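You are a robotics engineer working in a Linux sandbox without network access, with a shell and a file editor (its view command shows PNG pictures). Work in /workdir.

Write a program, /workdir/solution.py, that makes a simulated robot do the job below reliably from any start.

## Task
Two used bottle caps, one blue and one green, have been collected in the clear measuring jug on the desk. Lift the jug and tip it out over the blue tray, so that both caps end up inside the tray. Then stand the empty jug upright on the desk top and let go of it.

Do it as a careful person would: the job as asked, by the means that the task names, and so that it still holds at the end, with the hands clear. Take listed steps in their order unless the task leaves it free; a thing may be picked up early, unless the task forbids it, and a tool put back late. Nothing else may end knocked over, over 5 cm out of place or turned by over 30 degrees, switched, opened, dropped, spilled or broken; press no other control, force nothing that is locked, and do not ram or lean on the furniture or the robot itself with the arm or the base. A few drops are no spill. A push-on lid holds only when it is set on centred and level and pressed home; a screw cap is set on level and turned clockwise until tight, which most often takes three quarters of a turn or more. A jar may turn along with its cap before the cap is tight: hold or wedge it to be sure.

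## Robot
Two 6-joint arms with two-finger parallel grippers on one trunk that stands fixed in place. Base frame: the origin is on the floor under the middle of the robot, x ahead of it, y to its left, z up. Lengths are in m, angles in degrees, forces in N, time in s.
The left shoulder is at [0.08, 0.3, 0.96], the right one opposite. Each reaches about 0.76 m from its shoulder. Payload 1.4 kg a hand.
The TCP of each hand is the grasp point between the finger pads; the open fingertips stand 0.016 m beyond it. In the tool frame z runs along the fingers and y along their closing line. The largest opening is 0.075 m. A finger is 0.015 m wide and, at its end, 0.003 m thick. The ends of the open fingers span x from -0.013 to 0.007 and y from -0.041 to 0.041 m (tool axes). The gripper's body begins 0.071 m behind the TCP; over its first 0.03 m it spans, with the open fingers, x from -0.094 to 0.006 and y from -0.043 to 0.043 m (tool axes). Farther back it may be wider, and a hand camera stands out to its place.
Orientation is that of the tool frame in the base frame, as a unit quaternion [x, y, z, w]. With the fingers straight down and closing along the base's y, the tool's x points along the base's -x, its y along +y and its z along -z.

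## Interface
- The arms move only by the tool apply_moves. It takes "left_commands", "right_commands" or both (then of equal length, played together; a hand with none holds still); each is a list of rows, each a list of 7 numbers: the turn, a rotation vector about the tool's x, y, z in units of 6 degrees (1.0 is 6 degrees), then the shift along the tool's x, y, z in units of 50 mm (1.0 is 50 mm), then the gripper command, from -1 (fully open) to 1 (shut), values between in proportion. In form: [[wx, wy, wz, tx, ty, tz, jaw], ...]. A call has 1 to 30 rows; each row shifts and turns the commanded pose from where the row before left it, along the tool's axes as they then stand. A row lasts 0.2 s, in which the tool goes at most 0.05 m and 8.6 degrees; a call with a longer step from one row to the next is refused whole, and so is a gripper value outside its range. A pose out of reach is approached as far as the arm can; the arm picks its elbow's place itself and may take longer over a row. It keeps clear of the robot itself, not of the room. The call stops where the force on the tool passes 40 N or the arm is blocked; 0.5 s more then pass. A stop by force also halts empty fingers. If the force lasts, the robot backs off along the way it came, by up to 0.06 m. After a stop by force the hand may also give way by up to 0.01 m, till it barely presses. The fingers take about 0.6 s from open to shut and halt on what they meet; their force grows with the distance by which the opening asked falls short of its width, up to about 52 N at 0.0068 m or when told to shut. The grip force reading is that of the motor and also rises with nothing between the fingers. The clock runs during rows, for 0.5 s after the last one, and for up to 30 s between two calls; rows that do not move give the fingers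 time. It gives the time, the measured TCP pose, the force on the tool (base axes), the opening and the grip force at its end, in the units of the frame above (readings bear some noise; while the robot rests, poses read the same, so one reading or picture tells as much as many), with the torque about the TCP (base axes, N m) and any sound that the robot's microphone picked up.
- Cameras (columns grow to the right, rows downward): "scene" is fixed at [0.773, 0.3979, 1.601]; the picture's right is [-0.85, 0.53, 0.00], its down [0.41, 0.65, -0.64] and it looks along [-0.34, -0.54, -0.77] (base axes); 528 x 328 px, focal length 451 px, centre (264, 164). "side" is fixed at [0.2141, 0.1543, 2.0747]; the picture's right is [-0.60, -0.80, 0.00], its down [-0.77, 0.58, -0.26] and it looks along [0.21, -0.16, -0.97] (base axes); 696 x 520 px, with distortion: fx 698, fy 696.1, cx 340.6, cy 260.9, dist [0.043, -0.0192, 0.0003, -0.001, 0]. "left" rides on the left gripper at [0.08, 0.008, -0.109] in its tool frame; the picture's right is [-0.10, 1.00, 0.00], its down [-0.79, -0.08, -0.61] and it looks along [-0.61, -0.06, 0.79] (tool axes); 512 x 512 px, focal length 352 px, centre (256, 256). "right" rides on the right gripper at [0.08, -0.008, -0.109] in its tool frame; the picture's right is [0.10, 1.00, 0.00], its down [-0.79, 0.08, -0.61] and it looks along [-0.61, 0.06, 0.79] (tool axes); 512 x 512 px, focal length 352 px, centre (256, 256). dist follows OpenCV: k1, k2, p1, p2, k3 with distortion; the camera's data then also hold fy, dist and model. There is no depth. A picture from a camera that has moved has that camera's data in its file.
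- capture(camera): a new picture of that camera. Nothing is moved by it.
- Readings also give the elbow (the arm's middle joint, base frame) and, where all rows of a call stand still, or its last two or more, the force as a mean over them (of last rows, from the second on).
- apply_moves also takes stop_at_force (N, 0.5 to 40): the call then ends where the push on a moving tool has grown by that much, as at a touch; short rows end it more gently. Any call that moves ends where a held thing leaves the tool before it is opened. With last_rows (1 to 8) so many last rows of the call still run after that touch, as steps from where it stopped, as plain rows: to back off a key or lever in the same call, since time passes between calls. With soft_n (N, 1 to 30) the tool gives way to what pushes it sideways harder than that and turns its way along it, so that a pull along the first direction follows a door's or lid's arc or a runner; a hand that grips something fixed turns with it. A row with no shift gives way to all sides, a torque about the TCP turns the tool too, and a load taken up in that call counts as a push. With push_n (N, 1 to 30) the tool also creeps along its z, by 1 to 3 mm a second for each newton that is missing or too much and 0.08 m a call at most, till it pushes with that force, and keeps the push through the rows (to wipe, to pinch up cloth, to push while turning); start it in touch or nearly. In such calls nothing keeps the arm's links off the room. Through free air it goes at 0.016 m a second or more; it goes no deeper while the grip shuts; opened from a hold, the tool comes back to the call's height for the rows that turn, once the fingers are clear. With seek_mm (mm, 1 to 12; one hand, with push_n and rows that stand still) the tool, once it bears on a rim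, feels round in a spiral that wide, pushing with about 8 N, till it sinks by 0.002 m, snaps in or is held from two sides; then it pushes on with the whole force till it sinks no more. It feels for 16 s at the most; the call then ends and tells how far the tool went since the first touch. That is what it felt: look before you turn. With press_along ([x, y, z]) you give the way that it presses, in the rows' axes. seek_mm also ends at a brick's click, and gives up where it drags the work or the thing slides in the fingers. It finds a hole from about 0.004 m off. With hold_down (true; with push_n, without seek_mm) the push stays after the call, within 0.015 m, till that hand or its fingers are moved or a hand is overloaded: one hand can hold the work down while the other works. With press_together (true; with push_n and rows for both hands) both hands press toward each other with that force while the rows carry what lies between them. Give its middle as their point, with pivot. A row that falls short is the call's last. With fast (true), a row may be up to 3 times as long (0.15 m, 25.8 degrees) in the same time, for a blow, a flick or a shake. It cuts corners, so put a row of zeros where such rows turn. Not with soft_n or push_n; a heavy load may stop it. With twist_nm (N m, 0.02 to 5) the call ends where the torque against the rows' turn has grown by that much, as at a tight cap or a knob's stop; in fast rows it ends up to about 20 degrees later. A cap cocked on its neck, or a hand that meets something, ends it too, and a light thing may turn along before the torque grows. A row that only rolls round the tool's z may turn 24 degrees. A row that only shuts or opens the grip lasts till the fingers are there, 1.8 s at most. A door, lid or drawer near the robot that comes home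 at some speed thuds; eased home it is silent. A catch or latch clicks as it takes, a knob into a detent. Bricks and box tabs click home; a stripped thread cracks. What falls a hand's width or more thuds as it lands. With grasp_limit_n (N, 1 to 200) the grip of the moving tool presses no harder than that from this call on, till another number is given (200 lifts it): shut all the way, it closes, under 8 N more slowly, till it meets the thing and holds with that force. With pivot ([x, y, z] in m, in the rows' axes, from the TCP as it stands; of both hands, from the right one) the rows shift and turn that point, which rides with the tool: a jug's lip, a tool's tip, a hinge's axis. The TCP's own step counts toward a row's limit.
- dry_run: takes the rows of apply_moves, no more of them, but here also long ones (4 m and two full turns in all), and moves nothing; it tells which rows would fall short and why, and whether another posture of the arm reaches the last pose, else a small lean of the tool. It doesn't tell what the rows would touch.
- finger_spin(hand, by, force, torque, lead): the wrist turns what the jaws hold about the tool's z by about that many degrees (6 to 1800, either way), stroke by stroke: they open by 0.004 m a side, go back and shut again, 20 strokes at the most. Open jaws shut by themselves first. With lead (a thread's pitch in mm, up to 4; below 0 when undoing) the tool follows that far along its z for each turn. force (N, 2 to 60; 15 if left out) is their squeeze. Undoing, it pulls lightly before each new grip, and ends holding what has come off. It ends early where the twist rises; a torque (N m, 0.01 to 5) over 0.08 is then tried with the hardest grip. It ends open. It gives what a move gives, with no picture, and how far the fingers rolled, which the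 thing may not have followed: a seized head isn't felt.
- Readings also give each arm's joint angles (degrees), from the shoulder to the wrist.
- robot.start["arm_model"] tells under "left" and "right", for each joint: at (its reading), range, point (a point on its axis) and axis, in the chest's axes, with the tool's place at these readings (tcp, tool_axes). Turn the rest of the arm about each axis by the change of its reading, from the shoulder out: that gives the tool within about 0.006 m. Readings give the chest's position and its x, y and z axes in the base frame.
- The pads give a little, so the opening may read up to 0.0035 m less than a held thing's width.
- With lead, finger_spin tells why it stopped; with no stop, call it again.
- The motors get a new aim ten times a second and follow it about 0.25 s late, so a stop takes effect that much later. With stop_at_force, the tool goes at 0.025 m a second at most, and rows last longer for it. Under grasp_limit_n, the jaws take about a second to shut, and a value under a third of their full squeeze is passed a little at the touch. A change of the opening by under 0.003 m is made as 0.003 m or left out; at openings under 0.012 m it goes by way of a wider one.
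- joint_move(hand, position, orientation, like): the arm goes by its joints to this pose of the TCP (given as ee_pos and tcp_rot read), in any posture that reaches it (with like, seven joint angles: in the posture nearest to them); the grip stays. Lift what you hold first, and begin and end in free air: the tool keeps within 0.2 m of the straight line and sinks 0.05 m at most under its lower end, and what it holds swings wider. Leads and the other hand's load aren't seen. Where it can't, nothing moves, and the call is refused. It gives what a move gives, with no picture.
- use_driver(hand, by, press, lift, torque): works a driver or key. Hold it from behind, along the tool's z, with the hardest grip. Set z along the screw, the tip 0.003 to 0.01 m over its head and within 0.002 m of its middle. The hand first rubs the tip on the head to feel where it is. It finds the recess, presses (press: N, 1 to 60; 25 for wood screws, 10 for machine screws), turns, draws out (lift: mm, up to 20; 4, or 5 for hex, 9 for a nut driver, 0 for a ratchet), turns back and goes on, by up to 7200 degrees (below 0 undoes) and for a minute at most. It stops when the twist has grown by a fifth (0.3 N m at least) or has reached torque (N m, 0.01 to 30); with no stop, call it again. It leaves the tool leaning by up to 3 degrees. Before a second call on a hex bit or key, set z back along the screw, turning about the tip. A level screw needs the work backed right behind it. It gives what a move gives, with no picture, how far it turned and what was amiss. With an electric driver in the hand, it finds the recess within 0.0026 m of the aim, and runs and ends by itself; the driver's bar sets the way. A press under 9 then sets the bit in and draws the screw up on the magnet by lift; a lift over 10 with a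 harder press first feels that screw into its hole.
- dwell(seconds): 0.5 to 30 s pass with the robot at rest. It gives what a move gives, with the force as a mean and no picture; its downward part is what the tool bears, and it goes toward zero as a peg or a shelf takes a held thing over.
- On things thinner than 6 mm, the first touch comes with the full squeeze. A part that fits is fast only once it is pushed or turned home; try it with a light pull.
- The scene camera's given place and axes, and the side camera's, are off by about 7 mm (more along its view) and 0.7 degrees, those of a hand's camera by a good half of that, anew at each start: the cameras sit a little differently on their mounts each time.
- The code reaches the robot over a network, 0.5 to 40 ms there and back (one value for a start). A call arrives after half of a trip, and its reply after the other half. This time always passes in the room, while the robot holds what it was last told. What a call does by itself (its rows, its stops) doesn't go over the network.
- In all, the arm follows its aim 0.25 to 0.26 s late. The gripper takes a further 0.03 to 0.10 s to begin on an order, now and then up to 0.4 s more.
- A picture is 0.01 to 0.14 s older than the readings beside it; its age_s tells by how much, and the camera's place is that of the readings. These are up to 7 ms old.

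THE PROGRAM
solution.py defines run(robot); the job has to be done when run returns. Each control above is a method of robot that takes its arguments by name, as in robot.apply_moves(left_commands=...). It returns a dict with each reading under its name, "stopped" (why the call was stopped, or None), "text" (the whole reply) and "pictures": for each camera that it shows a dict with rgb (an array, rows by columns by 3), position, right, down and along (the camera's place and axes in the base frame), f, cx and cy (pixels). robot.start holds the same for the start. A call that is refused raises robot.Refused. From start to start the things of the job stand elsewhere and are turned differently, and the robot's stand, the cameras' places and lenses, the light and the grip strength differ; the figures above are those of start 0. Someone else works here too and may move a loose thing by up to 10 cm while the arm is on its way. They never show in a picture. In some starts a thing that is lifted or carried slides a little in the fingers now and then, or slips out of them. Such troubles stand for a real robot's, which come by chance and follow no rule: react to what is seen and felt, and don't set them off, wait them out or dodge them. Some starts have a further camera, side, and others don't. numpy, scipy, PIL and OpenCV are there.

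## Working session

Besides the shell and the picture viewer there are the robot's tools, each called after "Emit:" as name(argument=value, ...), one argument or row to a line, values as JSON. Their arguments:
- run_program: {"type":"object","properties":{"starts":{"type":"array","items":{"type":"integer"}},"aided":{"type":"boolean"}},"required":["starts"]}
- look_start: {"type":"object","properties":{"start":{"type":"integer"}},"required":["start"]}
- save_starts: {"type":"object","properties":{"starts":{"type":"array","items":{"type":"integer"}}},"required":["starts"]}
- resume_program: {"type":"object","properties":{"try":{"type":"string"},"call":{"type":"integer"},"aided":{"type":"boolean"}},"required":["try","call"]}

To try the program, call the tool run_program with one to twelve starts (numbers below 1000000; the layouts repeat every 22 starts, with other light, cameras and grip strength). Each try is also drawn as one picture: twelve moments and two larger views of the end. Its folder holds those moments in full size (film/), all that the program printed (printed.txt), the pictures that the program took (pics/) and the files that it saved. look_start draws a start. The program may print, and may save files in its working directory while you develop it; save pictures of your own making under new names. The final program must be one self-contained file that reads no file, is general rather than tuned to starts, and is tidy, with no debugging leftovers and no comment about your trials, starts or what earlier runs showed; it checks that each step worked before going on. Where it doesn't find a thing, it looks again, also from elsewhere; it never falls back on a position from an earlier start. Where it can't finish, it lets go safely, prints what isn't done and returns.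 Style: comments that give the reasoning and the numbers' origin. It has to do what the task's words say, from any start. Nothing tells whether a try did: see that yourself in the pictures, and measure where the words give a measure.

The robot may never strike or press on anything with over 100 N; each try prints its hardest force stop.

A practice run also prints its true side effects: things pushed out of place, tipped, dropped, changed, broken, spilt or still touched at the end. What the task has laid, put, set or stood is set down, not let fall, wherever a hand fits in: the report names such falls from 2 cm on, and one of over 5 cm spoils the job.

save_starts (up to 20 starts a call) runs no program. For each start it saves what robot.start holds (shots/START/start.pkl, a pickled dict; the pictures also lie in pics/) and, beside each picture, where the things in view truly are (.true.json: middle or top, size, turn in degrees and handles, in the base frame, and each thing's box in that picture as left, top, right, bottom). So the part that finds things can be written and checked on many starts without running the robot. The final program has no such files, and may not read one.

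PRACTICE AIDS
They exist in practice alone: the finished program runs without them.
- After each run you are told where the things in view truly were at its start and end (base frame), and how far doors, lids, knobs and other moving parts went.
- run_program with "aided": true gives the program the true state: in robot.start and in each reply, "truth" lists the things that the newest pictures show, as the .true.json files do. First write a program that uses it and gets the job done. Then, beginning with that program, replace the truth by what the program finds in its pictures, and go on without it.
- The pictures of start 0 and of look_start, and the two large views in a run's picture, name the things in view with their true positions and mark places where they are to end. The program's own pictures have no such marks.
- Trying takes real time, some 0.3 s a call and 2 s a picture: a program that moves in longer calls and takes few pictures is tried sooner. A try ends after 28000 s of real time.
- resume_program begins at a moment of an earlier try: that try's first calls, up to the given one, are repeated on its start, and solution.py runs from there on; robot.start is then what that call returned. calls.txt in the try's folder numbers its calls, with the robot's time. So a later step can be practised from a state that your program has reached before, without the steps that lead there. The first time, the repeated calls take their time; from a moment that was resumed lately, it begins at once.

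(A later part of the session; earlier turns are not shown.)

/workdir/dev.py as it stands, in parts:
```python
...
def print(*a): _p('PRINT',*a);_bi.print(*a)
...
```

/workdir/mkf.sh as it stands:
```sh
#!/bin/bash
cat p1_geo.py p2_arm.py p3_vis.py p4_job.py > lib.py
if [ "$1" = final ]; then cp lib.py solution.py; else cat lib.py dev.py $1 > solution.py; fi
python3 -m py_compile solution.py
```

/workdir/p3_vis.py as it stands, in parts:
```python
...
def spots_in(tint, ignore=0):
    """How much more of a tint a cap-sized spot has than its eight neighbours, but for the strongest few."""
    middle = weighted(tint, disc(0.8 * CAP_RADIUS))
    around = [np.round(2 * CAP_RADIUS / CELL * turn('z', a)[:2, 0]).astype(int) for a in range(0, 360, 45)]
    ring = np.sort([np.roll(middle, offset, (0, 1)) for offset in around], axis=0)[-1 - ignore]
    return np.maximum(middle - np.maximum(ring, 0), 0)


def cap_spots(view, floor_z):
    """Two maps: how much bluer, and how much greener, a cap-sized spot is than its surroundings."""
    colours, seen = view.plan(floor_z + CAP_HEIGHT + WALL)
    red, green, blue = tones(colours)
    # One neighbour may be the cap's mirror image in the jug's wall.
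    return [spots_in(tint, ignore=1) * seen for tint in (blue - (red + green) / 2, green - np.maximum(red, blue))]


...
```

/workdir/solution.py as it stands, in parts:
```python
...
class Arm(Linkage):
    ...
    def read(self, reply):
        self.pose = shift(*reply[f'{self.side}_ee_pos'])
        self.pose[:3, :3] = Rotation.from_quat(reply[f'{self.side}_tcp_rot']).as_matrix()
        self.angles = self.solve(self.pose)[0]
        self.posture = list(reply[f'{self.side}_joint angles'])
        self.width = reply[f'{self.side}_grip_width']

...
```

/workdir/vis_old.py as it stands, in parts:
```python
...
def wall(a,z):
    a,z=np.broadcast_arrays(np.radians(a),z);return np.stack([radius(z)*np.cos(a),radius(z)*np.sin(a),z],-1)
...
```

```bash
cd /workdir && sed -n 421,780p solution.py
```

```text
    if tray is not None:
        blue, green = (spots * (outside_tray(tray, PLAN) > 0.01) for spots in (blue, green))
    apart = 2 * (FOOT_RADIUS - CAP_RADIUS) + 0.005          # as far as the jug's floor allows
    pair = np.sqrt(blue * cv2.dilate(green, (disc(apart) > 0.5).astype(np.uint8)))
    if pair.max() < 0.23:                   # caps behind glass give 0.3 to 0.8, other things under 0.2
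        return None
    first = PLAN[peak(pair)]
    return (first + PLAN[peak(green * (distance_from(first) < apart + CELL))]) / 2


def holds_a_cap(view, jug):
    """Whether a cap shows on the floor of the jug, which stands or hangs upright."""
    inside = distance_from(jug[:2, 3]) < FOOT_RADIUS
    blue, green = cap_spots(view, jug[2, 3])
    return blue[inside].max() > 0.3 or green[inside].max() > 0.15


def caps_in_tray(view):
    """The colours of the caps that show through the tray's opening."""
    tray = find_tray([view])
    if tray is None:
        return set()
    colours, seen = view.plan(TRAY_RIM_Z)
    red, green, blue = np.moveaxis(cv2.blur(colours, (2, 2)), -1, 0)
    inside = seen & (outside_tray(tray, PLAN) < -0.012)
    bluish = inside & (blue - red > 0.25)
    # The blue cap is more violet than the tray. This ratio changes with neither shade nor glare.
    hue = (green - red) / np.maximum(blue - red, 0.01)
    violet = np.clip(np.median(hue[bluish]) - hue, 0, 0.3) * bluish
    greenish = inside & (green > np.maximum(1.1 * red + 0.05, 0.75 * blue))
    # A shaded wall of the tray scores up to 0.04 for violet, a cap on its edge from 0.05.
    shown = {'blue': spots_in(violet).max() > 0.045, 'green': spots_in(greenish).max() > 0.1}
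    return {colour for colour in shown if shown[colour]}


def clutter(view, near):
    """For each place, the share of the jug's footprint that does not show bare desk."""
    colours, seen = view.plan(DESK_Z)
    sample_area = seen & (distance_from(near) < 0.15)
    if not sample_area.any():
        return np.ones(PLAN.shape[:2])
    offset = tones(colours) - np.median(tones(colours)[:, sample_area], axis=1)[:, None, None]
    light = offset.mean(0)
    speck = light - cv2.morphologyEx(light, cv2.MORPH_OPEN, np.ones((13, 13)))      # crumbs up to 4 cm
    # Shadows keep the desk's hue and take at most half of its light.
    odd = ~seen | (speck > 0.25) | (light > 0.45) | (light < -0.7) | (np.ptp(offset, axis=0) > 0.3)
    return weighted(odd, disc(FOOT_RADIUS + 0.02))          # 2 cm for the fixed cameras' error


# ---------------------------------------------------------------------------- the jug, by its edges

BINS = 12                                   # directions told apart in half a turn
EDGE, LINE, INK, BLANK = range(4)           # what a piece of the wire model looks like
SPACING = 8                                 # pixels between its pieces, about the edge filters' length
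GOOD_FIT, SURE_FIT = 0.35, 0.45             # a true fit scores 0.45 to 0.85, chance 0.2 to 0.35
GOOD_HELD_FIT = 0.4                         # in the fingers a true fit scores over 0.5, chance under 0.3


def edge_maps(view, distance):
    """Evidence for edges (both senses), thin lines and red ink in each direction, at three blurs."""
    level = np.percentile(view.rgb.mean(2), 70)
    logs = np.log(view.rgb + 0.25 * level + 1)
    light, red = logs.mean(2), logs[..., 0] - logs[..., 1:].mean(2)
    # The black fingers have far stronger edges than glass has; they are blanked out.
    black = (cv2.blur(view.rgb.max(2), (3, 3)) < 0.38 * level) & (cv2.blur(red, (3, 3)) < np.median(red) + 0.2)
    black = cv2.morphologyEx(black.astype(np.uint8), cv2.MORPH_OPEN, np.ones((3, 3)))
    black = cv2.dilate(black, np.ones((7, 7))) > 0

    def response(image, kernel):
        """In units of the picture's grain, so that dim and bright pictures score alike."""
        value = cv2.filter2D(image, -1, (kernel - kernel.mean()).astype(np.float32))
        return value / (1.48 * np.median(np.abs(value[~black][::7])) + 1e-6)

    ink = np.clip(0.0008 * view.focal / max(distance - 0.07, 0.05), 1.2, 4.5)    # half a tick's width
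    y, x = np.mgrid[-12:13, -12:13]
    maps = np.zeros((4, BINS) + light.shape, np.float32)
    for k, angle in enumerate(np.arange(BINS) * np.pi / BINS):
        along, across = x * np.cos(angle) + y * np.sin(angle), y * np.cos(angle) - x * np.sin(angle)
        window = np.exp(-(along / 4.5) ** 2 / 2 - across ** 2 / 2)
        rise, line = response(light, across * window), response(light, (1 - across ** 2) * window)
        stroke = (1 - (across / ink) ** 2) * np.exp(-(along / 3) ** 2 / 2 - (across / ink) ** 2 / 2)
        # At its outline the glass is darker than what lies beside it, with a dark seam.
        maps[:, k] = (0.8 * rise - 0.6 * line, -0.8 * rise - 0.6 * line,
                      np.hypot(0.5 * rise, line), 0.7 * response(red, stroke))
    # Strong edges count little more than faint ones, and busy places, which fit anything, not at all.
    maps = np.log1p(np.maximum(maps, 0) ** 2 / 4).reshape((-1,) + light.shape)
    for group in np.split(maps, [2 * BINS, 3 * BINS]):
        group -= cv2.blur(group.mean(0), (9, 9))
    maps = np.tanh(maps / 2)
    maps[:, black] = maps[:, [0, 1, -2, -1]] = maps[:, :, [0, 1, -2, -1]] = 0
    return [maps] + [np.array([cv2.GaussianBlur(cv2.dilate(m, np.ones((k, k))), (0, 0), k / 2.5) for m in maps])
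                     for k in (3, 7)]


def wall_radius(z):
    return FOOT_RADIUS + (RIM_RADIUS - FOOT_RADIUS) * z / JUG_HEIGHT


def on_wall(angle, z, inset=0.0):
    angle, z = np.broadcast_arrays(np.radians(angle), z)
    radius = wall_radius(z) - inset
    return np.stack([radius * np.cos(angle), radius * np.sin(angle), z], -1)


def body_lines(eye):
    """The outer and inner outline, the rim and the foot's near edge, as seen from eye (jug frame)."""
    facing, heights = bearing(eye), (0.004, JUG_HEIGHT - 0.003)
    lines = [(on_wall(np.linspace(-145, 145, 41), JUG_HEIGHT + 0.001, WALL), LINE),     # less the spout
             (on_wall(facing + np.linspace(-80, 80, 19), 0.001), EDGE)]
    for inset, look, count in ((0, EDGE, 29), (WALL, LINE, 10)):
        graze = np.degrees(np.arccos(min(1, (wall_radius(eye[2]) - inset) / np.hypot(*eye[:2]))))
        z = np.linspace(*heights, count)
        lines += [(on_wall(facing + graze, z, inset), look), (on_wall(facing - graze, z[::-1], inset), look)]
    return lines


def handle_lines(eye):
    """The handle's outline and the scale's ticks, which together give the jug's heading."""
    arc = np.radians(np.linspace(0, 90, 8))
    corner_x, _, corner_z = BEND_CENTRE
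    x = np.r_[np.linspace(*UPRIGHT_X, 17)[:-1], corner_x + BEND_RADIUS * np.cos(arc),
              np.linspace(corner_x, RIM_RADIUS + WALL, 5)[1:]]
    z = np.r_[np.linspace(UPRIGHT_END_Z, corner_z, 17)[:-1], corner_z + BEND_RADIUS * np.sin(arc), [BAR_Z] * 4]
    spine = np.c_[x, 0 * x, z]
    along = unit(np.gradient(spine, axis=0))
    normal = unit(np.cross(along, spine - eye))

    def farthest(direction, along):
        """The point of the bar's section (a superellipse of power 3) farthest out that way, and how far."""
        half_axes = np.stack(np.broadcast_arrays(np.cross([0, 1, 0], along) * BAR_THICK, [0, BAR_WIDE, 0])) / 2
        share = (direction * half_axes).sum(-1)
        extent = (np.abs(share) ** 1.5).sum(0) ** (1 / 1.5)
        return ((np.sign(share) * np.sqrt(np.abs(share) / extent))[..., None] * half_axes).sum(0), extent

    side = farthest(normal, along)[0]
    lines = [(spine - side, EDGE), ((spine + side)[::-1], EDGE)]
    # The upright's free end is a dome, as deep as the bar is thick.
    downward = unit(np.cross(normal[0], spine[0] - eye))
    arc = np.radians(np.linspace(15, 165, 9))[:, None]
    outward = np.cos(arc) * normal[0] - np.sin(arc) * downward * np.sign(downward[2])
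    side, extent = farthest(outward, along[:1])
    dome = np.c_[side[:, :2] * extent[:, None], BAR_THICK ** 2 * outward[:, 2]]
    lines.append((spine[0] + dome / np.hypot(extent, BAR_THICK * outward[:, 2])[:, None], EDGE))
    for k, z in enumerate(TICK_Z):
        # The blank beyond both ends keeps a tick from sliding onto the numerals.
        end = TICK_TO[k % 2]
        lines += [(on_wall(np.linspace(TICK_FROM, end, 4 + 2 * (k % 2)), z), INK),
                  (on_wall([TICK_FROM - 3.5, TICK_FROM], z), BLANK), (on_wall([end, end + 3.5], z), BLANK)]
    return lines


def respaced(points, pixels):
    """A line's points set anew, SPACING apart in the picture: a line counts as much as it is long."""
    gone = np.cumsum(np.r_[0, np.minimum(np.linalg.norm(np.diff(pixels, axis=0), axis=1), 100)])
    marks = np.linspace(0, gone[-1], 2 + int(gone[-1] / SPACING))
    return np.stack([np.interp(marks, gone, along) for along in points.T], 1)


class Sketch:
    """The wire model as it looks at one pose. It scores poses near that one."""

    def __init__(self, view, maps, jug, parts=(body_lines, handle_lines)):
        self.view, self.maps = view, maps
        eye = (view.position - jug[:3, 3]) @ jug[:3, :3]
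        lines = [(respaced(points, view.project(points, jug)), look)
                 for part in parts for points, look in part(eye)]
        starts, ends = (np.vstack([points[cut] for points, _ in lines]) for cut in (np.s_[:-1], np.s_[1:]))
        look = np.concatenate([[look] * (len(points) - 1) for points, look in lines])
        self.points = (starts + ends) / 2
        self.pixels = view.project(self.points, jug)
        run = view.project(ends, jug) - self.pixels
        direction = np.round(bearing(run.T) / 180 * BINS).astype(int)
        self.channel = np.where(look == EDGE, direction % (2 * BINS),
                                direction % BINS + np.where(look == LINE, 2, 3) * BINS)
        self.weight = np.where(look == BLANK, -0.7, 1.0)

    def score(self, jugs, blur):
        used = self.view.shows(self.pixels, -60) & ((self.weight > 0) | (blur == 0))
        pixels = self.view.project(self.points[used], jugs)
        return sample(self.maps[blur], self.channel[used], pixels, smooth=blur == 0) @ self.weight[used]

    def quality(self):
        """The mean evidence along the lines, where they are in the picture and not blanked out."""
        evidence = sample(self.maps[0], self.channel, self.pixels)[self.weight > 0]
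        return evidence.sum() / max(np.count_nonzero(evidence), 25)


def track(view, guess, metres, degrees, maps=None):
    """Fit the jug near a guess that is uncertain by so much at the handle. Gives quality and pose."""
    maps = maps or edge_maps(view, np.linalg.norm(carried(guess, BAR_MIDDLE / 2) - view.position))
    random = np.random.default_rng(0)
    spread, pivot = np.repeat([metres, np.radians(degrees)], 3), carried(guess, BAR_MIDDLE)[0]

    def poses(x):
        return nudged(guess, x * spread, pivot)

    def scores(sketch, x, blur):
        return sketch.score(poses(x), blur) - 0.5 * (x * x).sum(-1)

    # Search steps are sized by how many pixels they move the model, not by metres.
    first = Sketch(view, maps, guess)
    shown = view.shows(first.pixels)
    slopes = (view.project(first.points, poses(0.01 * np.eye(6))) - first.pixels)[:, shown] / 0.01
    metric = np.einsum('ipk,jpk->ij', slopes, slopes) / max(shown.sum(), 1)

    def climb(x, *stages):
        """Cross-entropy search; a stage gives its step in pixels, its blur and its rounds."""
        for pixels, blur, rounds in stages:
            sketch = Sketch(view, maps, poses(x))
            cover = np.linalg.inv(metric / pixels ** 2 + 2 * np.eye(6))
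            for _ in range(rounds):
                tried = random.standard_normal((200, 6)) @ np.linalg.cholesky(cover).T
                best = tried[np.argsort(-scores(sketch, x + tried, blur))[:25]]
                x, cover = x + best.mean(0), (cover + best.T @ best / len(best)) / 2
        return scores(sketch, x, 0), tuple(x)

    tried, seeds = 1.2 * random.standard_normal((6000, 6)), []
    for x in tried[np.argsort(-scores(first, tried, 2))[:300]]:
        if len(seeds) < 8 and all((x - seed) @ metric @ (x - seed) > 7 ** 2 for seed in seeds):
            seeds.append(x)
    best = max(climb(seed, (3, 2, 6), (2, 1, 8), (1, 0, 6)) for seed in seeds)
    for pixels in (3, 1.5, 3, 1.5):
        best = max(best, climb(np.array(best[1]), (pixels, 1, 8), (1, 0, 10)))
    jug = poses(np.array(best[1]))
    # The round body fits at any heading, so the handle has to convince by itself.
    return min(Sketch(view, maps, jug, [part]).quality() for part in (body_lines, handle_lines)), jug


def locate(view, xy):
    """Find the jug standing within 4 cm of xy, whichever way it is turned. Gives quality and pose."""
    upright = shift(*xy, DESK_Z)
    maps = edge_maps(view, np.linalg.norm(upright[:3, 3] + [0, 0, JUG_HEIGHT / 2] - view.position))
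    random = np.random.default_rng(0)
    # First the round body. The camera is turned some degrees from its reading, which shows as the
    # jug swung about the camera.
    body = Sketch(view, maps, upright, [body_lines])
    spread = np.r_[0.018, 0.018, 0.005, np.radians([2.5, 2.5, 2.5])]
    jugs = nudged(upright, spread * random.standard_normal((12000, 6)), view.position)
    for keep, blur, jitter in ((400, 2, 0.12), (150, 1, 0.08), (60, 1, 0.05)):
        jugs = jugs[np.argsort(-body.score(jugs, blur))[:keep]]
        tried = np.array([nudged(jugs, jitter * spread * random.standard_normal((keep, 6)), view.position)
                          for _ in range(12)] + [jugs])
        jugs = tried[body.score(tried, 1).argmax(0), np.arange(keep)]
    # Then the handle, all round; the three best headings that differ get a full fit.
    found, bodies = [], body.score(jugs, 1)
    for heading in range(0, 360, 3):
        turned = jugs @ turn('z', heading)
        total = bodies + Sketch(view, maps, turned[bodies.argmax()], [handle_lines]).score(turned, 1)
        found.append((total.max(), heading, turned[total.argmax()]))
    chosen = {}
    for _, heading, jug in sorted(found, key=lambda fit: -fit[0]):
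        if len(chosen) < 3 and all(abs((heading - other + 180) % 360 - 180) > 12 for other in chosen):
            chosen[heading] = jug
    return max((track(view, jug, 0.005, 2.5, maps) for jug in chosen.values()), key=lambda fit: fit[0])


def find_held(view, tool, grip, first_grip):
    """Fit the jug at the fingers, also if it has turned in them since. Gives quality and pose."""
    last = tool @ np.linalg.inv(grip)
    maps = edge_maps(view, np.linalg.norm(carried(last, BAR_MIDDLE / 2) - view.position))
    random = np.random.default_rng(0)

    def fit(guess, metres=0.004):
        # The handle lies behind the glass here and hardly shows, so all the lines count as one. A
        # turn of the round body about its own axis is then hard to see, but it would draw the handle
        # along the fingers, and a slide does that by only some 3 mm.
        jug = track(view, guess, metres, 3, maps)[1]
        sketch, drawn = Sketch(view, maps, jug), (np.linalg.inv(jug) @ tool - grip)[1, 3]
        return sketch.score(jug, 0) - 0.5 * (drawn / 0.003) ** 2, sketch.quality(), jug

    fits = [fit(last)]
    spin, move = between(last @ grip, fits[0][2] @ grip)
    if fits[0][1] > GOOD_HELD_FIT and np.linalg.norm(spin) < 3 and np.linalg.norm(move) < 0.003:
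        return fits[0][1:]
    fits.append(fit(last, 0.0015))
    # It can twist between the pads, and swing down about them or with its bend sliding over them.
    rough, spread = [], np.r_[0.005, 0.002, 0.005, np.radians([2, 4, 4])]
    pinch = first_grip[:3, 3]
    for pivot, swings in ((pinch, range(-10, 41, 10)), (BEND_CENTRE, range(20, 91, 10))):
        for swing in swings:
            for twist in range(-20, 21, 10):
                twisted = nudged(swung(swing, pivot), np.radians([0, 0, 0, 0, 0, twist]), pinch)
                held = np.linalg.inv(first_grip) @ twisted
                jugs = tool @ nudged(held, spread * random.standard_normal((1500, 6)), np.zeros(3))
                scores = Sketch(view, maps, tool @ held).score(jugs, 2)
                rough.append((scores.max(), jugs[scores.argmax()]))
    fits += [fit(jug) for _, jug in sorted(rough, key=lambda found: -found[0])[:5]]
    return max(fits, key=lambda found: found[0])[1:]
# ------------------------------------------------------------------------------------------ the job

ATTEMPTS = 8                                # fresh starts after a setback, before giving up
ROLL = 100                                  # fingers above and below the bar, the camera beside the rim
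NARROW = 0.041                              # 15 mm to spare on both sides of the bar, clear of the wall
EASED = 0.022                               # the bar is free to turn between the pads, but is still guided
# The way in, in the jug's frame: the TCP's place, then the fingers' heading and least pitch. The
# lower finger has to pass between the wall and the handle's upright, which leaves 3 mm on either
# side of x = 0.077, so each stop is half as far out as the one before and takes a new picture.
# The first stop is high enough to clear the rim even if someone has moved the jug meanwhile.
WAY_IN = [((0.053, -0.130, 0.205), 104, 28), ((0.073, -0.070, 0.146), 98, 10),
          ((0.077, -0.036, 0.135), 84, 0), ((0.077, -0.018, 0.135), 84, 0), ((0.077, -0.001, 0.135), 84, 0)]
MIRROR = np.diag([1.0, -1.0, 1.0, 1.0])     # the same way in from the handle's other side
# The bar and the start of the bend hold the fingers 9 to 14 mm apart. Less is the bar's edge alone
# between their tips, more is the bar cocked between the pads.
FIRM_WIDTH = (0.0088, 0.0165)
EMPTY_WIDTH = 0.003
DEEP_WIDTH = 0.0115                         # a slide toward the fingertips leaves them nearer than this
SHALLOW = 0.009                             # with the TCP this far short of it, half the bar is still held
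WRIST_ROOM = 15                             # how far the wrist can roll on beyond ROLL, to undo a swing
# Held upright, the jug's weight twists it in the fingers. Tipped until its centre of mass lies under
# the handle's bend, it hangs there without twist, and its wall still slopes up by 31 for the caps.
HANGING = 55
HEEL = np.array([-FOOT_RADIUS, 0.0, 0.0])   # the edge of the foot across from the handle
# Heights of the heel: upright, too low for the jug to swing or fall far; hanging, high enough for
# the arm's errors to fit between it and the tray's rim.
HOVER, CLEAR = 0.015, TRAY_RIM_Z - DESK_Z + 0.035
FULL_TIP = 125                              # caps slide once the wall slopes by 20; this makes it 39
# The pour, a tip for each row: up to the level, on at half that speed so that the caps are not
# thrown, a pause for them to slide out, and back.
POUR = np.r_[HANGING:90:7, 90:FULL_TIP:3.5, [FULL_TIP] * 4, FULL_TIP:HANGING:-7, HANGING][1:]
LOOKOUTS = [(0.6, 0.0), (0.55, -0.3), (0.55, 0.3)]      # hand views of these cover the desk within reach


def overlook(arm, xy, distance=0.21, pitch=45):
    """A pose that points at a place on the desk from high enough to pass over the jug."""
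    target = np.r_[xy, DESK_Z + JUG_HEIGHT / 2]
    poses = [shift(*target) @ pointing(bearing(target - arm.shoulder), p, ROLL) @ shift(z=-distance)
             for p in sorted(range(40, 91, 5), key=lambda p: abs(p - pitch))]
    return max(poses, key=lambda pose: min(arm.margin(pose), 4))


def way_in(arm, jug, mirrored):
    """The stops in the jug's frame, each pitched no more than the wrist needs, and their margin."""
    stops, margins = [], []
    for place, heading, least in WAY_IN:
        poses = [shift(*place) @ pointing(heading, pitch, ROLL) for pitch in range(least, least + 24, 2)]
        if mirrored:
            poses = [MIRROR @ pose @ MIRROR for pose in poses]
        stops.append(max(poses, key=lambda pose: min(arm.margin(jug @ pose), 3)))
        margins.append(arm.margin(jug @ stops[-1]))
    return stops, min(margins[2:])


def poised(place, tip, height=None):
    """The jug over a place, tipped by a roll of the wrist; the more it is tipped, the higher its heel."""
    if height is None:
        height = np.interp(tip, (0, HANGING), (HOVER, CLEAR))
    pose = swung(tip, BAR_MIDDLE)
    return place @ shift(z=height - carried(pose, HEEL)[0, 2]) @ pose


def tipped(tray, heading, aside, tip):
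    """The jug tipped over the tray, toward a side of its mouth that lies by aside off the spout."""
    lowest = turn('z', aside)
    pose = turn('z', heading) @ lowest @ turn('y', -tip) @ np.linalg.inv(lowest)
    lip, heel = carried(pose @ lowest, np.array([[-SPOUT_REACH, 0, JUG_HEIGHT], HEEL]))
    # The caps fly on by some 5 cm, so the lip stays that far short of the tray's middle.
    over = tray[:2, 3] + 0.05 * turn('z', heading + aside)[:2, 0]
    return shift(*(over - lip[:2]), tray[2, 3] + CLEAR - min(lip[2], heel[2])) @ pose
```

```bash
cd /workdir && sed -n 781,1111p solution.py
```

```text
def pour_margin(arm, grip, tray, heading, aside):
    return arm.margin(*(tipped(tray, heading, aside, tip) @ grip for tip in np.linspace(HANGING, FULL_TIP, 6)))


def plan_pour(arm, grip, tray, stand):
    """The tray, the jug's heading and the side of its mouth to pour over, within the joints' limits."""
    # The hand lies some degrees off its reading, which makes up to 45 mm in height. For this arm,
    # the desk is therefore at the height at which it saw the jug stand.
    tray = shift(z=stand[2, 3] - tray[2, 3]) @ tray
    # The more the fingers point upward, the less the jug's weight draws it toward their tips.
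    for aside in sorted(range(-30, 31, 5), key=lambda aside: -(tipped(tray, 0, aside, 90) @ grip)[2, 2]):
        heading = max(range(0, 360, 10), key=lambda heading: pour_margin(arm, grip, tray, heading, aside))
        if pour_margin(arm, grip, tray, heading, aside) > 4:
            return tray, heading, aside
    raise Setback('the tray is out of reach for pouring')


class Job:
    def __init__(self, robot):
        self.robot = robot
        self.right, self.left = Arm(robot, 'right'), Arm(robot, 'left')
        self.arm = self.right
        self.jug = None                     # where it stood when last seen, in this run
        self.tray = None
        self.grip = None                    # the tool's pose in the jug's frame, while the jug is held
        self.first_grip = None              # the same as it was when the fingers shut
        self.stand = None                   # where it was taken from, and then where it is to be put
        self.empty_sag = None
        self.stops = []                     # the way in as far as it has been gone, to back out along
        self.desk_views = []
        self.poured = False

    # -- looking

    def fixed_views(self):
        return [View(self.robot.capture(camera=name)['pictures'][name])
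                for name in ('scene', 'side') if name in self.robot.start['pictures']]

    def travel(self, arm, goal):
        """A long move: first straight up, until the fingertips pass over the jug."""
        rise = max(0.0, DESK_Z + JUG_HEIGHT + 0.05 - arm.pose[2, 3])
        arm.move(shift(z=rise) @ arm.pose, goal, step=0.04)

    def park(self, arm):
        """Drawn in and turned outward: clear of the work and out of the fixed cameras' way."""
        outward = turn('z', 35 * np.sign(arm.shoulder[1]))
        self.travel(arm, shift(*arm.shoulder) @ outward @ shift(0.28, 0, 0.08) @ pointing(0, 55, 0))

    def use(self, arm):
        if arm is not self.arm:
            self.park(self.arm)
            self.arm = arm

    def look_at(self, xy, **how):
        """A hand picture of a place, by the arm in use unless only the other one reaches it."""
        arms = (self.arm, self.left if self.arm is self.right else self.right)
        self.use(max(arms, key=lambda arm: min(arm.margin(overlook(arm, xy, **how)), 0)))
        self.arm.opening = OPEN
        self.travel(self.arm, overlook(self.arm, xy, **how))
        return self.arm.look()

    def survey(self):
        """Find the tray and the jug. Tells whether there is a cap in the jug."""
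        views = self.fixed_views()
        self.desk_views += views
        self.tray = find_tray(views)
        for xy in LOOKOUTS:
            if self.tray is None:
                self.tray = find_tray([self.look_at(xy, distance=0.32)])
        if self.tray is None:
            raise NotSeen('the tray is not to be seen')
        for xy in self.places_for_jug(views):
            view = self.look_at(xy)
            caps = find_caps(view, self.tray)
            if caps is not None and np.linalg.norm(caps - xy) > 0.06:       # it was moved meanwhile
                xy, view = caps, self.look_at(caps)
                caps = find_caps(view, self.tray)
            # Without caps to give it away, it may stand anywhere in the 10 cm around.
            guesses = [xy] + [xy + 0.07 * turn('z', a)[:2, 0] for a in range(0, 360, 60)]
            best, found = GOOD_FIT, None
            for guess in guesses if caps is None else [caps]:
                quality, jug = locate(view, guess)
                if quality > best and lean(jug) < 15:
                    best, found = quality, jug
                if best > SURE_FIT:
                    break
            if found is not None:
                self.jug = found
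                return holds_a_cap(view, found)
        raise NotSeen('the jug is not to be seen standing on the desk')

    def places_for_jug(self, views):
        """Places worth a close look, the likeliest first."""
        pairs = [xy for xy in (find_caps(view, self.tray) for view in views) if xy is not None]
        last_seen = [] if self.jug is None else [self.jug[:2, 3]]
        yield from last_seen + pairs if self.poured else pairs + last_seen
        for xy in LOOKOUTS:
            caps = find_caps(self.look_at(xy, distance=0.32), self.tray)
            if caps is not None:
                yield caps

    # -- taking hold

    def take(self):
        """Steer the fingers onto the handle's top bar, shut them and lift the jug."""
        def ease(choice):
            return min(way_in(choice[0], self.jug, choice[1])[1], 3)

        arm, mirrored = max(((arm, mirrored) for arm in (self.arm, self.right, self.left)
                             for mirrored in (False, True)), key=ease)
        if ease((arm, mirrored)) < -2:
            raise Setback("the jug's handle is out of reach")
        if arm is not self.arm:
            self.use(arm)
            self.jug = locate(self.look_at(self.jug[:2, 3]), self.jug[:2, 3])[1]
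        stops = way_in(arm, self.jug, mirrored)[0]
        plan_pour(arm, stops[-1], self.tray, self.jug)      # no use lifting what cannot be poured
        for k, stop in enumerate(stops):
            arm.opening = OPEN if k == 0 else NARROW
            self.stops.append(stop)
            for _ in range(3):
                arm.move(self.jug @ stop, step=(0.03, 0.02, 0.012, 0.006, 0.006)[k])
                self.follow(*((0.009, 2.5) if k == 0 else (0.004, 1.5)))
                miss = (np.linalg.inv(self.jug) @ arm.pose - stop)[:3, 3]
                if k < 2 or (np.abs(miss) < (0.004, 0.005, 0.007)).all():
                    break
        self.stand, self.empty_sag = self.jug, arm.sag
        self.grip = self.first_grip = np.linalg.inv(self.jug) @ arm.pose
        arm.grip(SHUT)
        self.check_hold()
        # The first 35 mm mostly take up the arm's sag under the load, which is then allowed for.
        self.carry(shift(z=0.035) @ self.stand, step=0.015)
        # Tipped in two halves: the whole roll on top of a swing in the fingers would spill the caps.
        for tips in np.split(np.linspace(0, HANGING, 9)[1:], 2):
            self.carry(*(poised(self.stand, tip) for tip in tips))
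            self.check_hold()

    def follow(self, metres, degrees):
        """Fit the standing jug anew in the hand's picture."""
        view = self.arm.look()
        quality, jug = track(view, self.jug, metres, degrees)
        if quality < GOOD_FIT:
            quality, jug = track(view, self.jug, 2.5 * metres, 2 * degrees)
        if quality < GOOD_FIT:
            raise Setback('the jug is not where it was')
        self.jug = jug

    def see_grip(self):
        """Look how the jug sits in the fingers by now."""
        if self.arm.width < EMPTY_WIDTH:
            raise Setback('the jug is not in the fingers')
        quality, jug = find_held(self.arm.look(), self.arm.pose, self.grip, self.first_grip)
        if quality > GOOD_HELD_FIT:
            self.grip = np.linalg.inv(jug) @ self.arm.pose

    def tilt(self):
        """How far the jug has swung down in the fingers beyond what the wrist can make up for."""
        axis = (self.first_grip @ np.linalg.inv(self.grip))[:3, 2]
        return max(0.0, np.degrees(np.arctan2(-axis[0], axis[2])) - WRIST_ROOM)

    def held_jug(self):
        return self.arm.pose @ np.linalg.inv(self.grip)

    def check_hold(self):
        """Small slides are allowed for; after a large one the jug is set down and taken anew."""
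        self.see_grip()
        if self.tilt():
            raise Setback('the jug no longer sits square in the fingers')
        if not FIRM_WIDTH[0] < self.arm.width < FIRM_WIDTH[1]:
            raise Setback(f'the hold on the handle is not firm (opening {1000 * self.arm.width:.1f} mm)')
        if self.grip[1, 3] * np.sign(self.grip[1, 2]) < -SHALLOW and self.arm.width < DEEP_WIDTH:
            raise Setback('the handle sits too near the fingertips')

    def carry(self, *jugs, **how):
        self.arm.move(*(jug @ self.grip for jug in jugs), **how)

    # -- pouring

    def pour(self):
        """Carry the jug over the tray, wherever that is by now, and tip it out."""
        for _ in range(4):
            planned = plan_pour(self.arm, self.grip, self.tray, self.stand)
            self.carry(tipped(*planned, HANGING))
            self.check_hold()
            views = self.fixed_views()
            # Half hidden by the arm, the tray is found up to 3 cm off, or not at all. It is wide
            # enough to catch the caps 6 cm off their aim.
            tray = find_tray(views)
            if tray is not None and np.linalg.norm(tray[:2, 3] - self.tray[:2, 3]) > 0.035:
                self.tray = tray
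            elif pour_margin(self.arm, self.grip, *planned) > 1:    # a slide on the way may have used it up
                break
        else:
            raise Setback('the jug does not come to rest over the tray')
        self.desk_views += views
        self.poured = True
        self.carry(*(tipped(*planned, tip) for tip in POUR), step=0.04, degrees=8.0)

    # -- setting down

    def free_place(self):
        """A pose for the jug near where it stood: on bare desk, off the tray and within reach."""
        here = self.stand[:2, 3]
        cost = np.min([clutter(view, here) for view in self.desk_views], axis=0)
        # A crumb of 1 square cm is 0.7 % of the footprint; that is worth going 10 cm for.
        cost += 0.07 * distance_from(here)
        for point, room in ((0, RIM_RADIUS + 0.03), (UPRIGHT_X[0], 0.04)):
            cost += 10 * np.maximum(room - outside_tray(self.tray, PLAN + point * self.stand[:2, 0]), 0)
        # A jug that has to land on its heel would come to stand this far toward its handle.
        drift = (carried(swung(self.tilt(), BAR_MIDDLE), HEEL) - HEEL)[0, 0]
        coarse = np.s_[::3, ::3]
        best = PLAN[coarse].reshape(-1, 2)[np.argsort(cost[coarse], axis=None)[:300]]

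        def ease(place):
            """Room in the joints to bring the jug and to leave it, with some to spare for a slide."""
            way_out = (place @ stop for stop in self.stops[2:])
            return min(self.arm.margin(poised(place, HANGING) @ self.grip, *way_out), 8)

        return max((shift(*(xy - here)) @ self.stand @ shift(-drift) for xy in best), key=ease)

    def land(self):
        """Lower the jug until the desk bears it: upright, or on its heel if the wrist cannot right it."""
        arm, place = self.arm, poised(self.stand, self.tilt(), 0)
        self.carry(place, step=0.005, free=False)
        # Hand the weight over to the desk, then ask for 8 mm more at a time until the hand stays put.
        arm.sag = self.empty_sag
        for depth in 0.008 * np.arange(1, 7):
            before = arm.pose[2, 3]
            self.carry(shift(z=-depth) @ place, step=0.004, free=False)
            if before - arm.pose[2, 3] < 0.003:
                break
        # Stop pressing, or the upper finger would come down on the bar when the fingers open.
        resting = arm.pose
        arm.move(resting, free=False)
        if arm.pose[2, 3] > resting[2, 3] + 0.005:
            raise Setback('the jug does not rest on the desk')

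    def rock_upright(self):
        """Ease the fingers, so that the jug turns freely on the lower one, and lead it round its heel."""
        self.arm.grip(EASED)
        grips = steps(self.grip, self.first_grip, 0.002, 3)
        leaning = poised(self.stand, self.tilt(), 0)
        turns = np.linspace(0, -self.tilt(), len(grips) + 1)[1:]
        self.arm.move(*(leaning @ swung(by, HEEL) @ grip for by, grip in zip(turns, grips)),
                      step=0.008, free=False)
        self.grip = self.first_grip

    def set_down(self):
        """Bring the jug back, right it close above the desk, stand it down and open the fingers."""
        if self.held_jug()[2, 3] > self.stand[2, 3] + 2 * HOVER:
            self.stand = self.free_place()
            self.carry(poised(self.stand, HANGING))
            # A swing in the fingers lowers the heel by up to 5 cm, so look again half way down.
            for goal in (HANGING / 2, 0):
                self.see_grip()
                tips = np.linspace(lean(self.held_jug()), max(goal, self.tilt()), 5)[1:]
                self.carry(*(poised(self.stand, tip) for tip in tips))
        self.see_grip()
        self.land()
        if self.tilt():
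            self.rock_upright()
        self.jug, self.grip = self.held_jug(), None
        self.arm.grip(NARROW)

    def back_out(self):
        """Leave the handle the way the hand came."""
        stops, self.stops = self.stops[::-1], []
        if len(stops) > 2:
            quality, jug = track(self.arm.look(), self.jug, 0.005, 4)
            if quality > GOOD_FIT:
                self.jug = jug
            self.arm.move(*(self.jug @ stop for stop in stops[1:-2]), step=0.008)
        if stops:
            self.arm.move(*(self.jug @ stop for stop in stops[-2:]), step=0.02)

    def let_go(self):
        """Put down what is held and get the hand clear, after a pour as well as after a setback."""
        if self.grip is not None and self.arm.width < EMPTY_WIDTH:
            self.jug, self.grip, self.stops = self.held_jug(), None, []
            self.arm.sag = self.empty_sag
            self.arm.move(self.arm.pose @ shift(z=-0.06), step=0.015)
        if self.grip is not None:
            self.set_down()
        self.back_out()

    # -- the whole

    def missing_caps(self):
        """The caps that no camera shows in the tray; the hand looks only if the fixed ones fail."""
        missing = {'blue', 'green'}
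        self.park(self.arm)
        for view in self.fixed_views():
            missing -= caps_in_tray(view)
        for quarter in ((1, 1), (1, -1), (-1, -1), (-1, 1)):
            if missing:
                xy = carried(self.tray, np.r_[TRAY_SIZE / 4 * quarter, 0])[0, :2]
                missing -= caps_in_tray(self.look_at(xy, distance=0.28, pitch=70))
        return sorted(missing)

    def work(self):
        """Returns what is left undone. Each round begins with a look, which checks the one before."""
        trouble = None
        for _ in range(ATTEMPTS):
            try:
                self.let_go()
                has_caps = self.survey()
                if self.poured and not has_caps and outside_tray(self.tray, self.jug[:2, 3]) > 0:
                    return [f'the {colour} cap is not seen in the tray' for colour in self.missing_caps()]
                trouble = 'the jug was not seen empty on the desk after the last pour'
                self.take()
                self.pour()
            except (Setback, self.robot.Refused) as setback:
                print(f'Setback: {setback}.')
                if isinstance(setback, NotSeen) and str(setback) == trouble:
                    break                   # a second search from all sides has not found it either
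                trouble = str(setback)
        return [trouble] + ([] if self.poured else ['the caps are not poured out'])


def run(robot):
    job = Job(robot)
    undone = []
    try:
        job.park(job.left)
        undone = job.work()
        job.let_go()
        job.park(job.arm)
    except (Setback, robot.Refused) as trouble:
        undone.append(f'the hand could not be taken clear: {trouble}')
    print('Not done: ' + '; '.join(undone) + '.' if undone else
          'Done: both caps are in the tray and the empty jug stands on the desk.')
```

```bash
cd /workdir && tail -c 200 p3_vis.py | cat -A | tail -4; head -3 p4_job.py; awk 'length>112{print FILENAME": "FNR": "length}' p?_*.py
python3 - <<'E'
import ast,re,collections
src=open('solution.py').read()
t=ast.parse(src)
defs=[]
for n in ast.walk(t):
    if isinstance(n,(ast.FunctionDef,ast.ClassDef)): defs.append(n.name)
for n in t.body:
    if isinstance(n,ast.Assign):
        for x in ast.walk(n.targets[0]):
            if isinstance(x,ast.Name): defs.append(x.id)
for d in defs:
    if len(re.findall(r'\b'+d+r'\b',src))<2: print('unused',d)
print(re.findall(r'open\(|pickle|json|truth|imwrite|sleep',src))
E
```

```text
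           rough.append((scores.max(), jugs[scores.argmax()]))$
    fits += [fit(jug) for _, jug in sorted(rough, key=lambda found: -found[0])[:5]]$
    return max(fits, key=lambda found: found[0])[1:]$
# ------------------------------------------------------------------------------------------ the job

ATTEMPTS = 8                                # fresh starts after a setback, before giving up
p3_vis.py: 146: 114
[]
```

```bash
cd /workdir && printf '\n\n' >> p3_vis.py && python3 - <<'E'
s=open('p3_vis.py').read()
old="""    return [spots_in(tint, ignore=1) * seen for tint in (blue - (red + green) / 2, green - np.maximum(red, blue))]
"""
new="""    tints = blue - (red + green) / 2, green - np.maximum(red, blue)
    return [spots_in(tint, ignore=1) * seen for tint in tints]
"""
assert old in s
s=s.replace(old,new)
old2="""    # One neighbour may be the cap's mirror image in the jug's wall.
    tints = blue - (red + green) / 2, green - np.maximum(red, blue)
"""
new2="""    tints = blue - (red + green) / 2, green - np.maximum(red, blue)
    # One neighbour may be the cap's mirror image in the jug's wall.
"""
assert old2 in s
s=s.replace(old2,new2)
open('p3_vis.py','w').write(s)
E
./mkf.sh final && grep -n -B4 -A2 '^# ---' solution.py | head -60; cp solution.py solution_final_candidate.py; md5sum solution.py
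```

```text
38-class NotSeen(Setback):
39-    """A thing was looked for from all sides and not found."""
40-
41-
42:# ---------------------------------------------------------------------------------------- geometry
43-
44-def unit(v):
--
101-def lean(pose):
102-    return np.degrees(np.arccos(min(1.0, pose[2, 2])))
103-
104-
105:# --------------------------------------------------------------------------------------------- arms
106-
107-OPEN, SHUT = 0.075, 0.0                     # openings of the gripper
--
266-            view.position += MOUNT_OFFSETS[self.mount_votes.argmax()] @ view.axes
267-        return view
268-
269-
270:# ----------------------------------------------------------------------------------------- pictures
271-
272-class View:
--
341-            votes = votes + sample(edge[None], 0, view.project(points - offsets)).sum(1)
342-    return votes
343-
344-
345:# ----------------------------------------------------------------- tray, caps and desk, by colour
346-
347-CELL = 0.003                                # about one pixel of the fixed cameras on the desk
--
467-    odd = ~seen | (speck > 0.25) | (light > 0.45) | (light < -0.7) | (np.ptp(offset, axis=0) > 0.3)
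468-    return weighted(odd, disc(FOOT_RADIUS + 0.02))          # 2 cm for the fixed cameras' error
469-
470-
471:# ---------------------------------------------------------------------------- the jug, by its edges
472-
473-BINS = 12                                   # directions told apart in half a turn
--
708-    fits += [fit(jug) for _, jug in sorted(rough, key=lambda found: -found[0])[:5]]
709-    return max(fits, key=lambda found: found[0])[1:]
710-
711-
712:# ------------------------------------------------------------------------------------------ the job
713-
714-ATTEMPTS = 8                                # fresh starts after a setback, before giving up
65d4604848d93f845477fa0370e29183  solution.py
```

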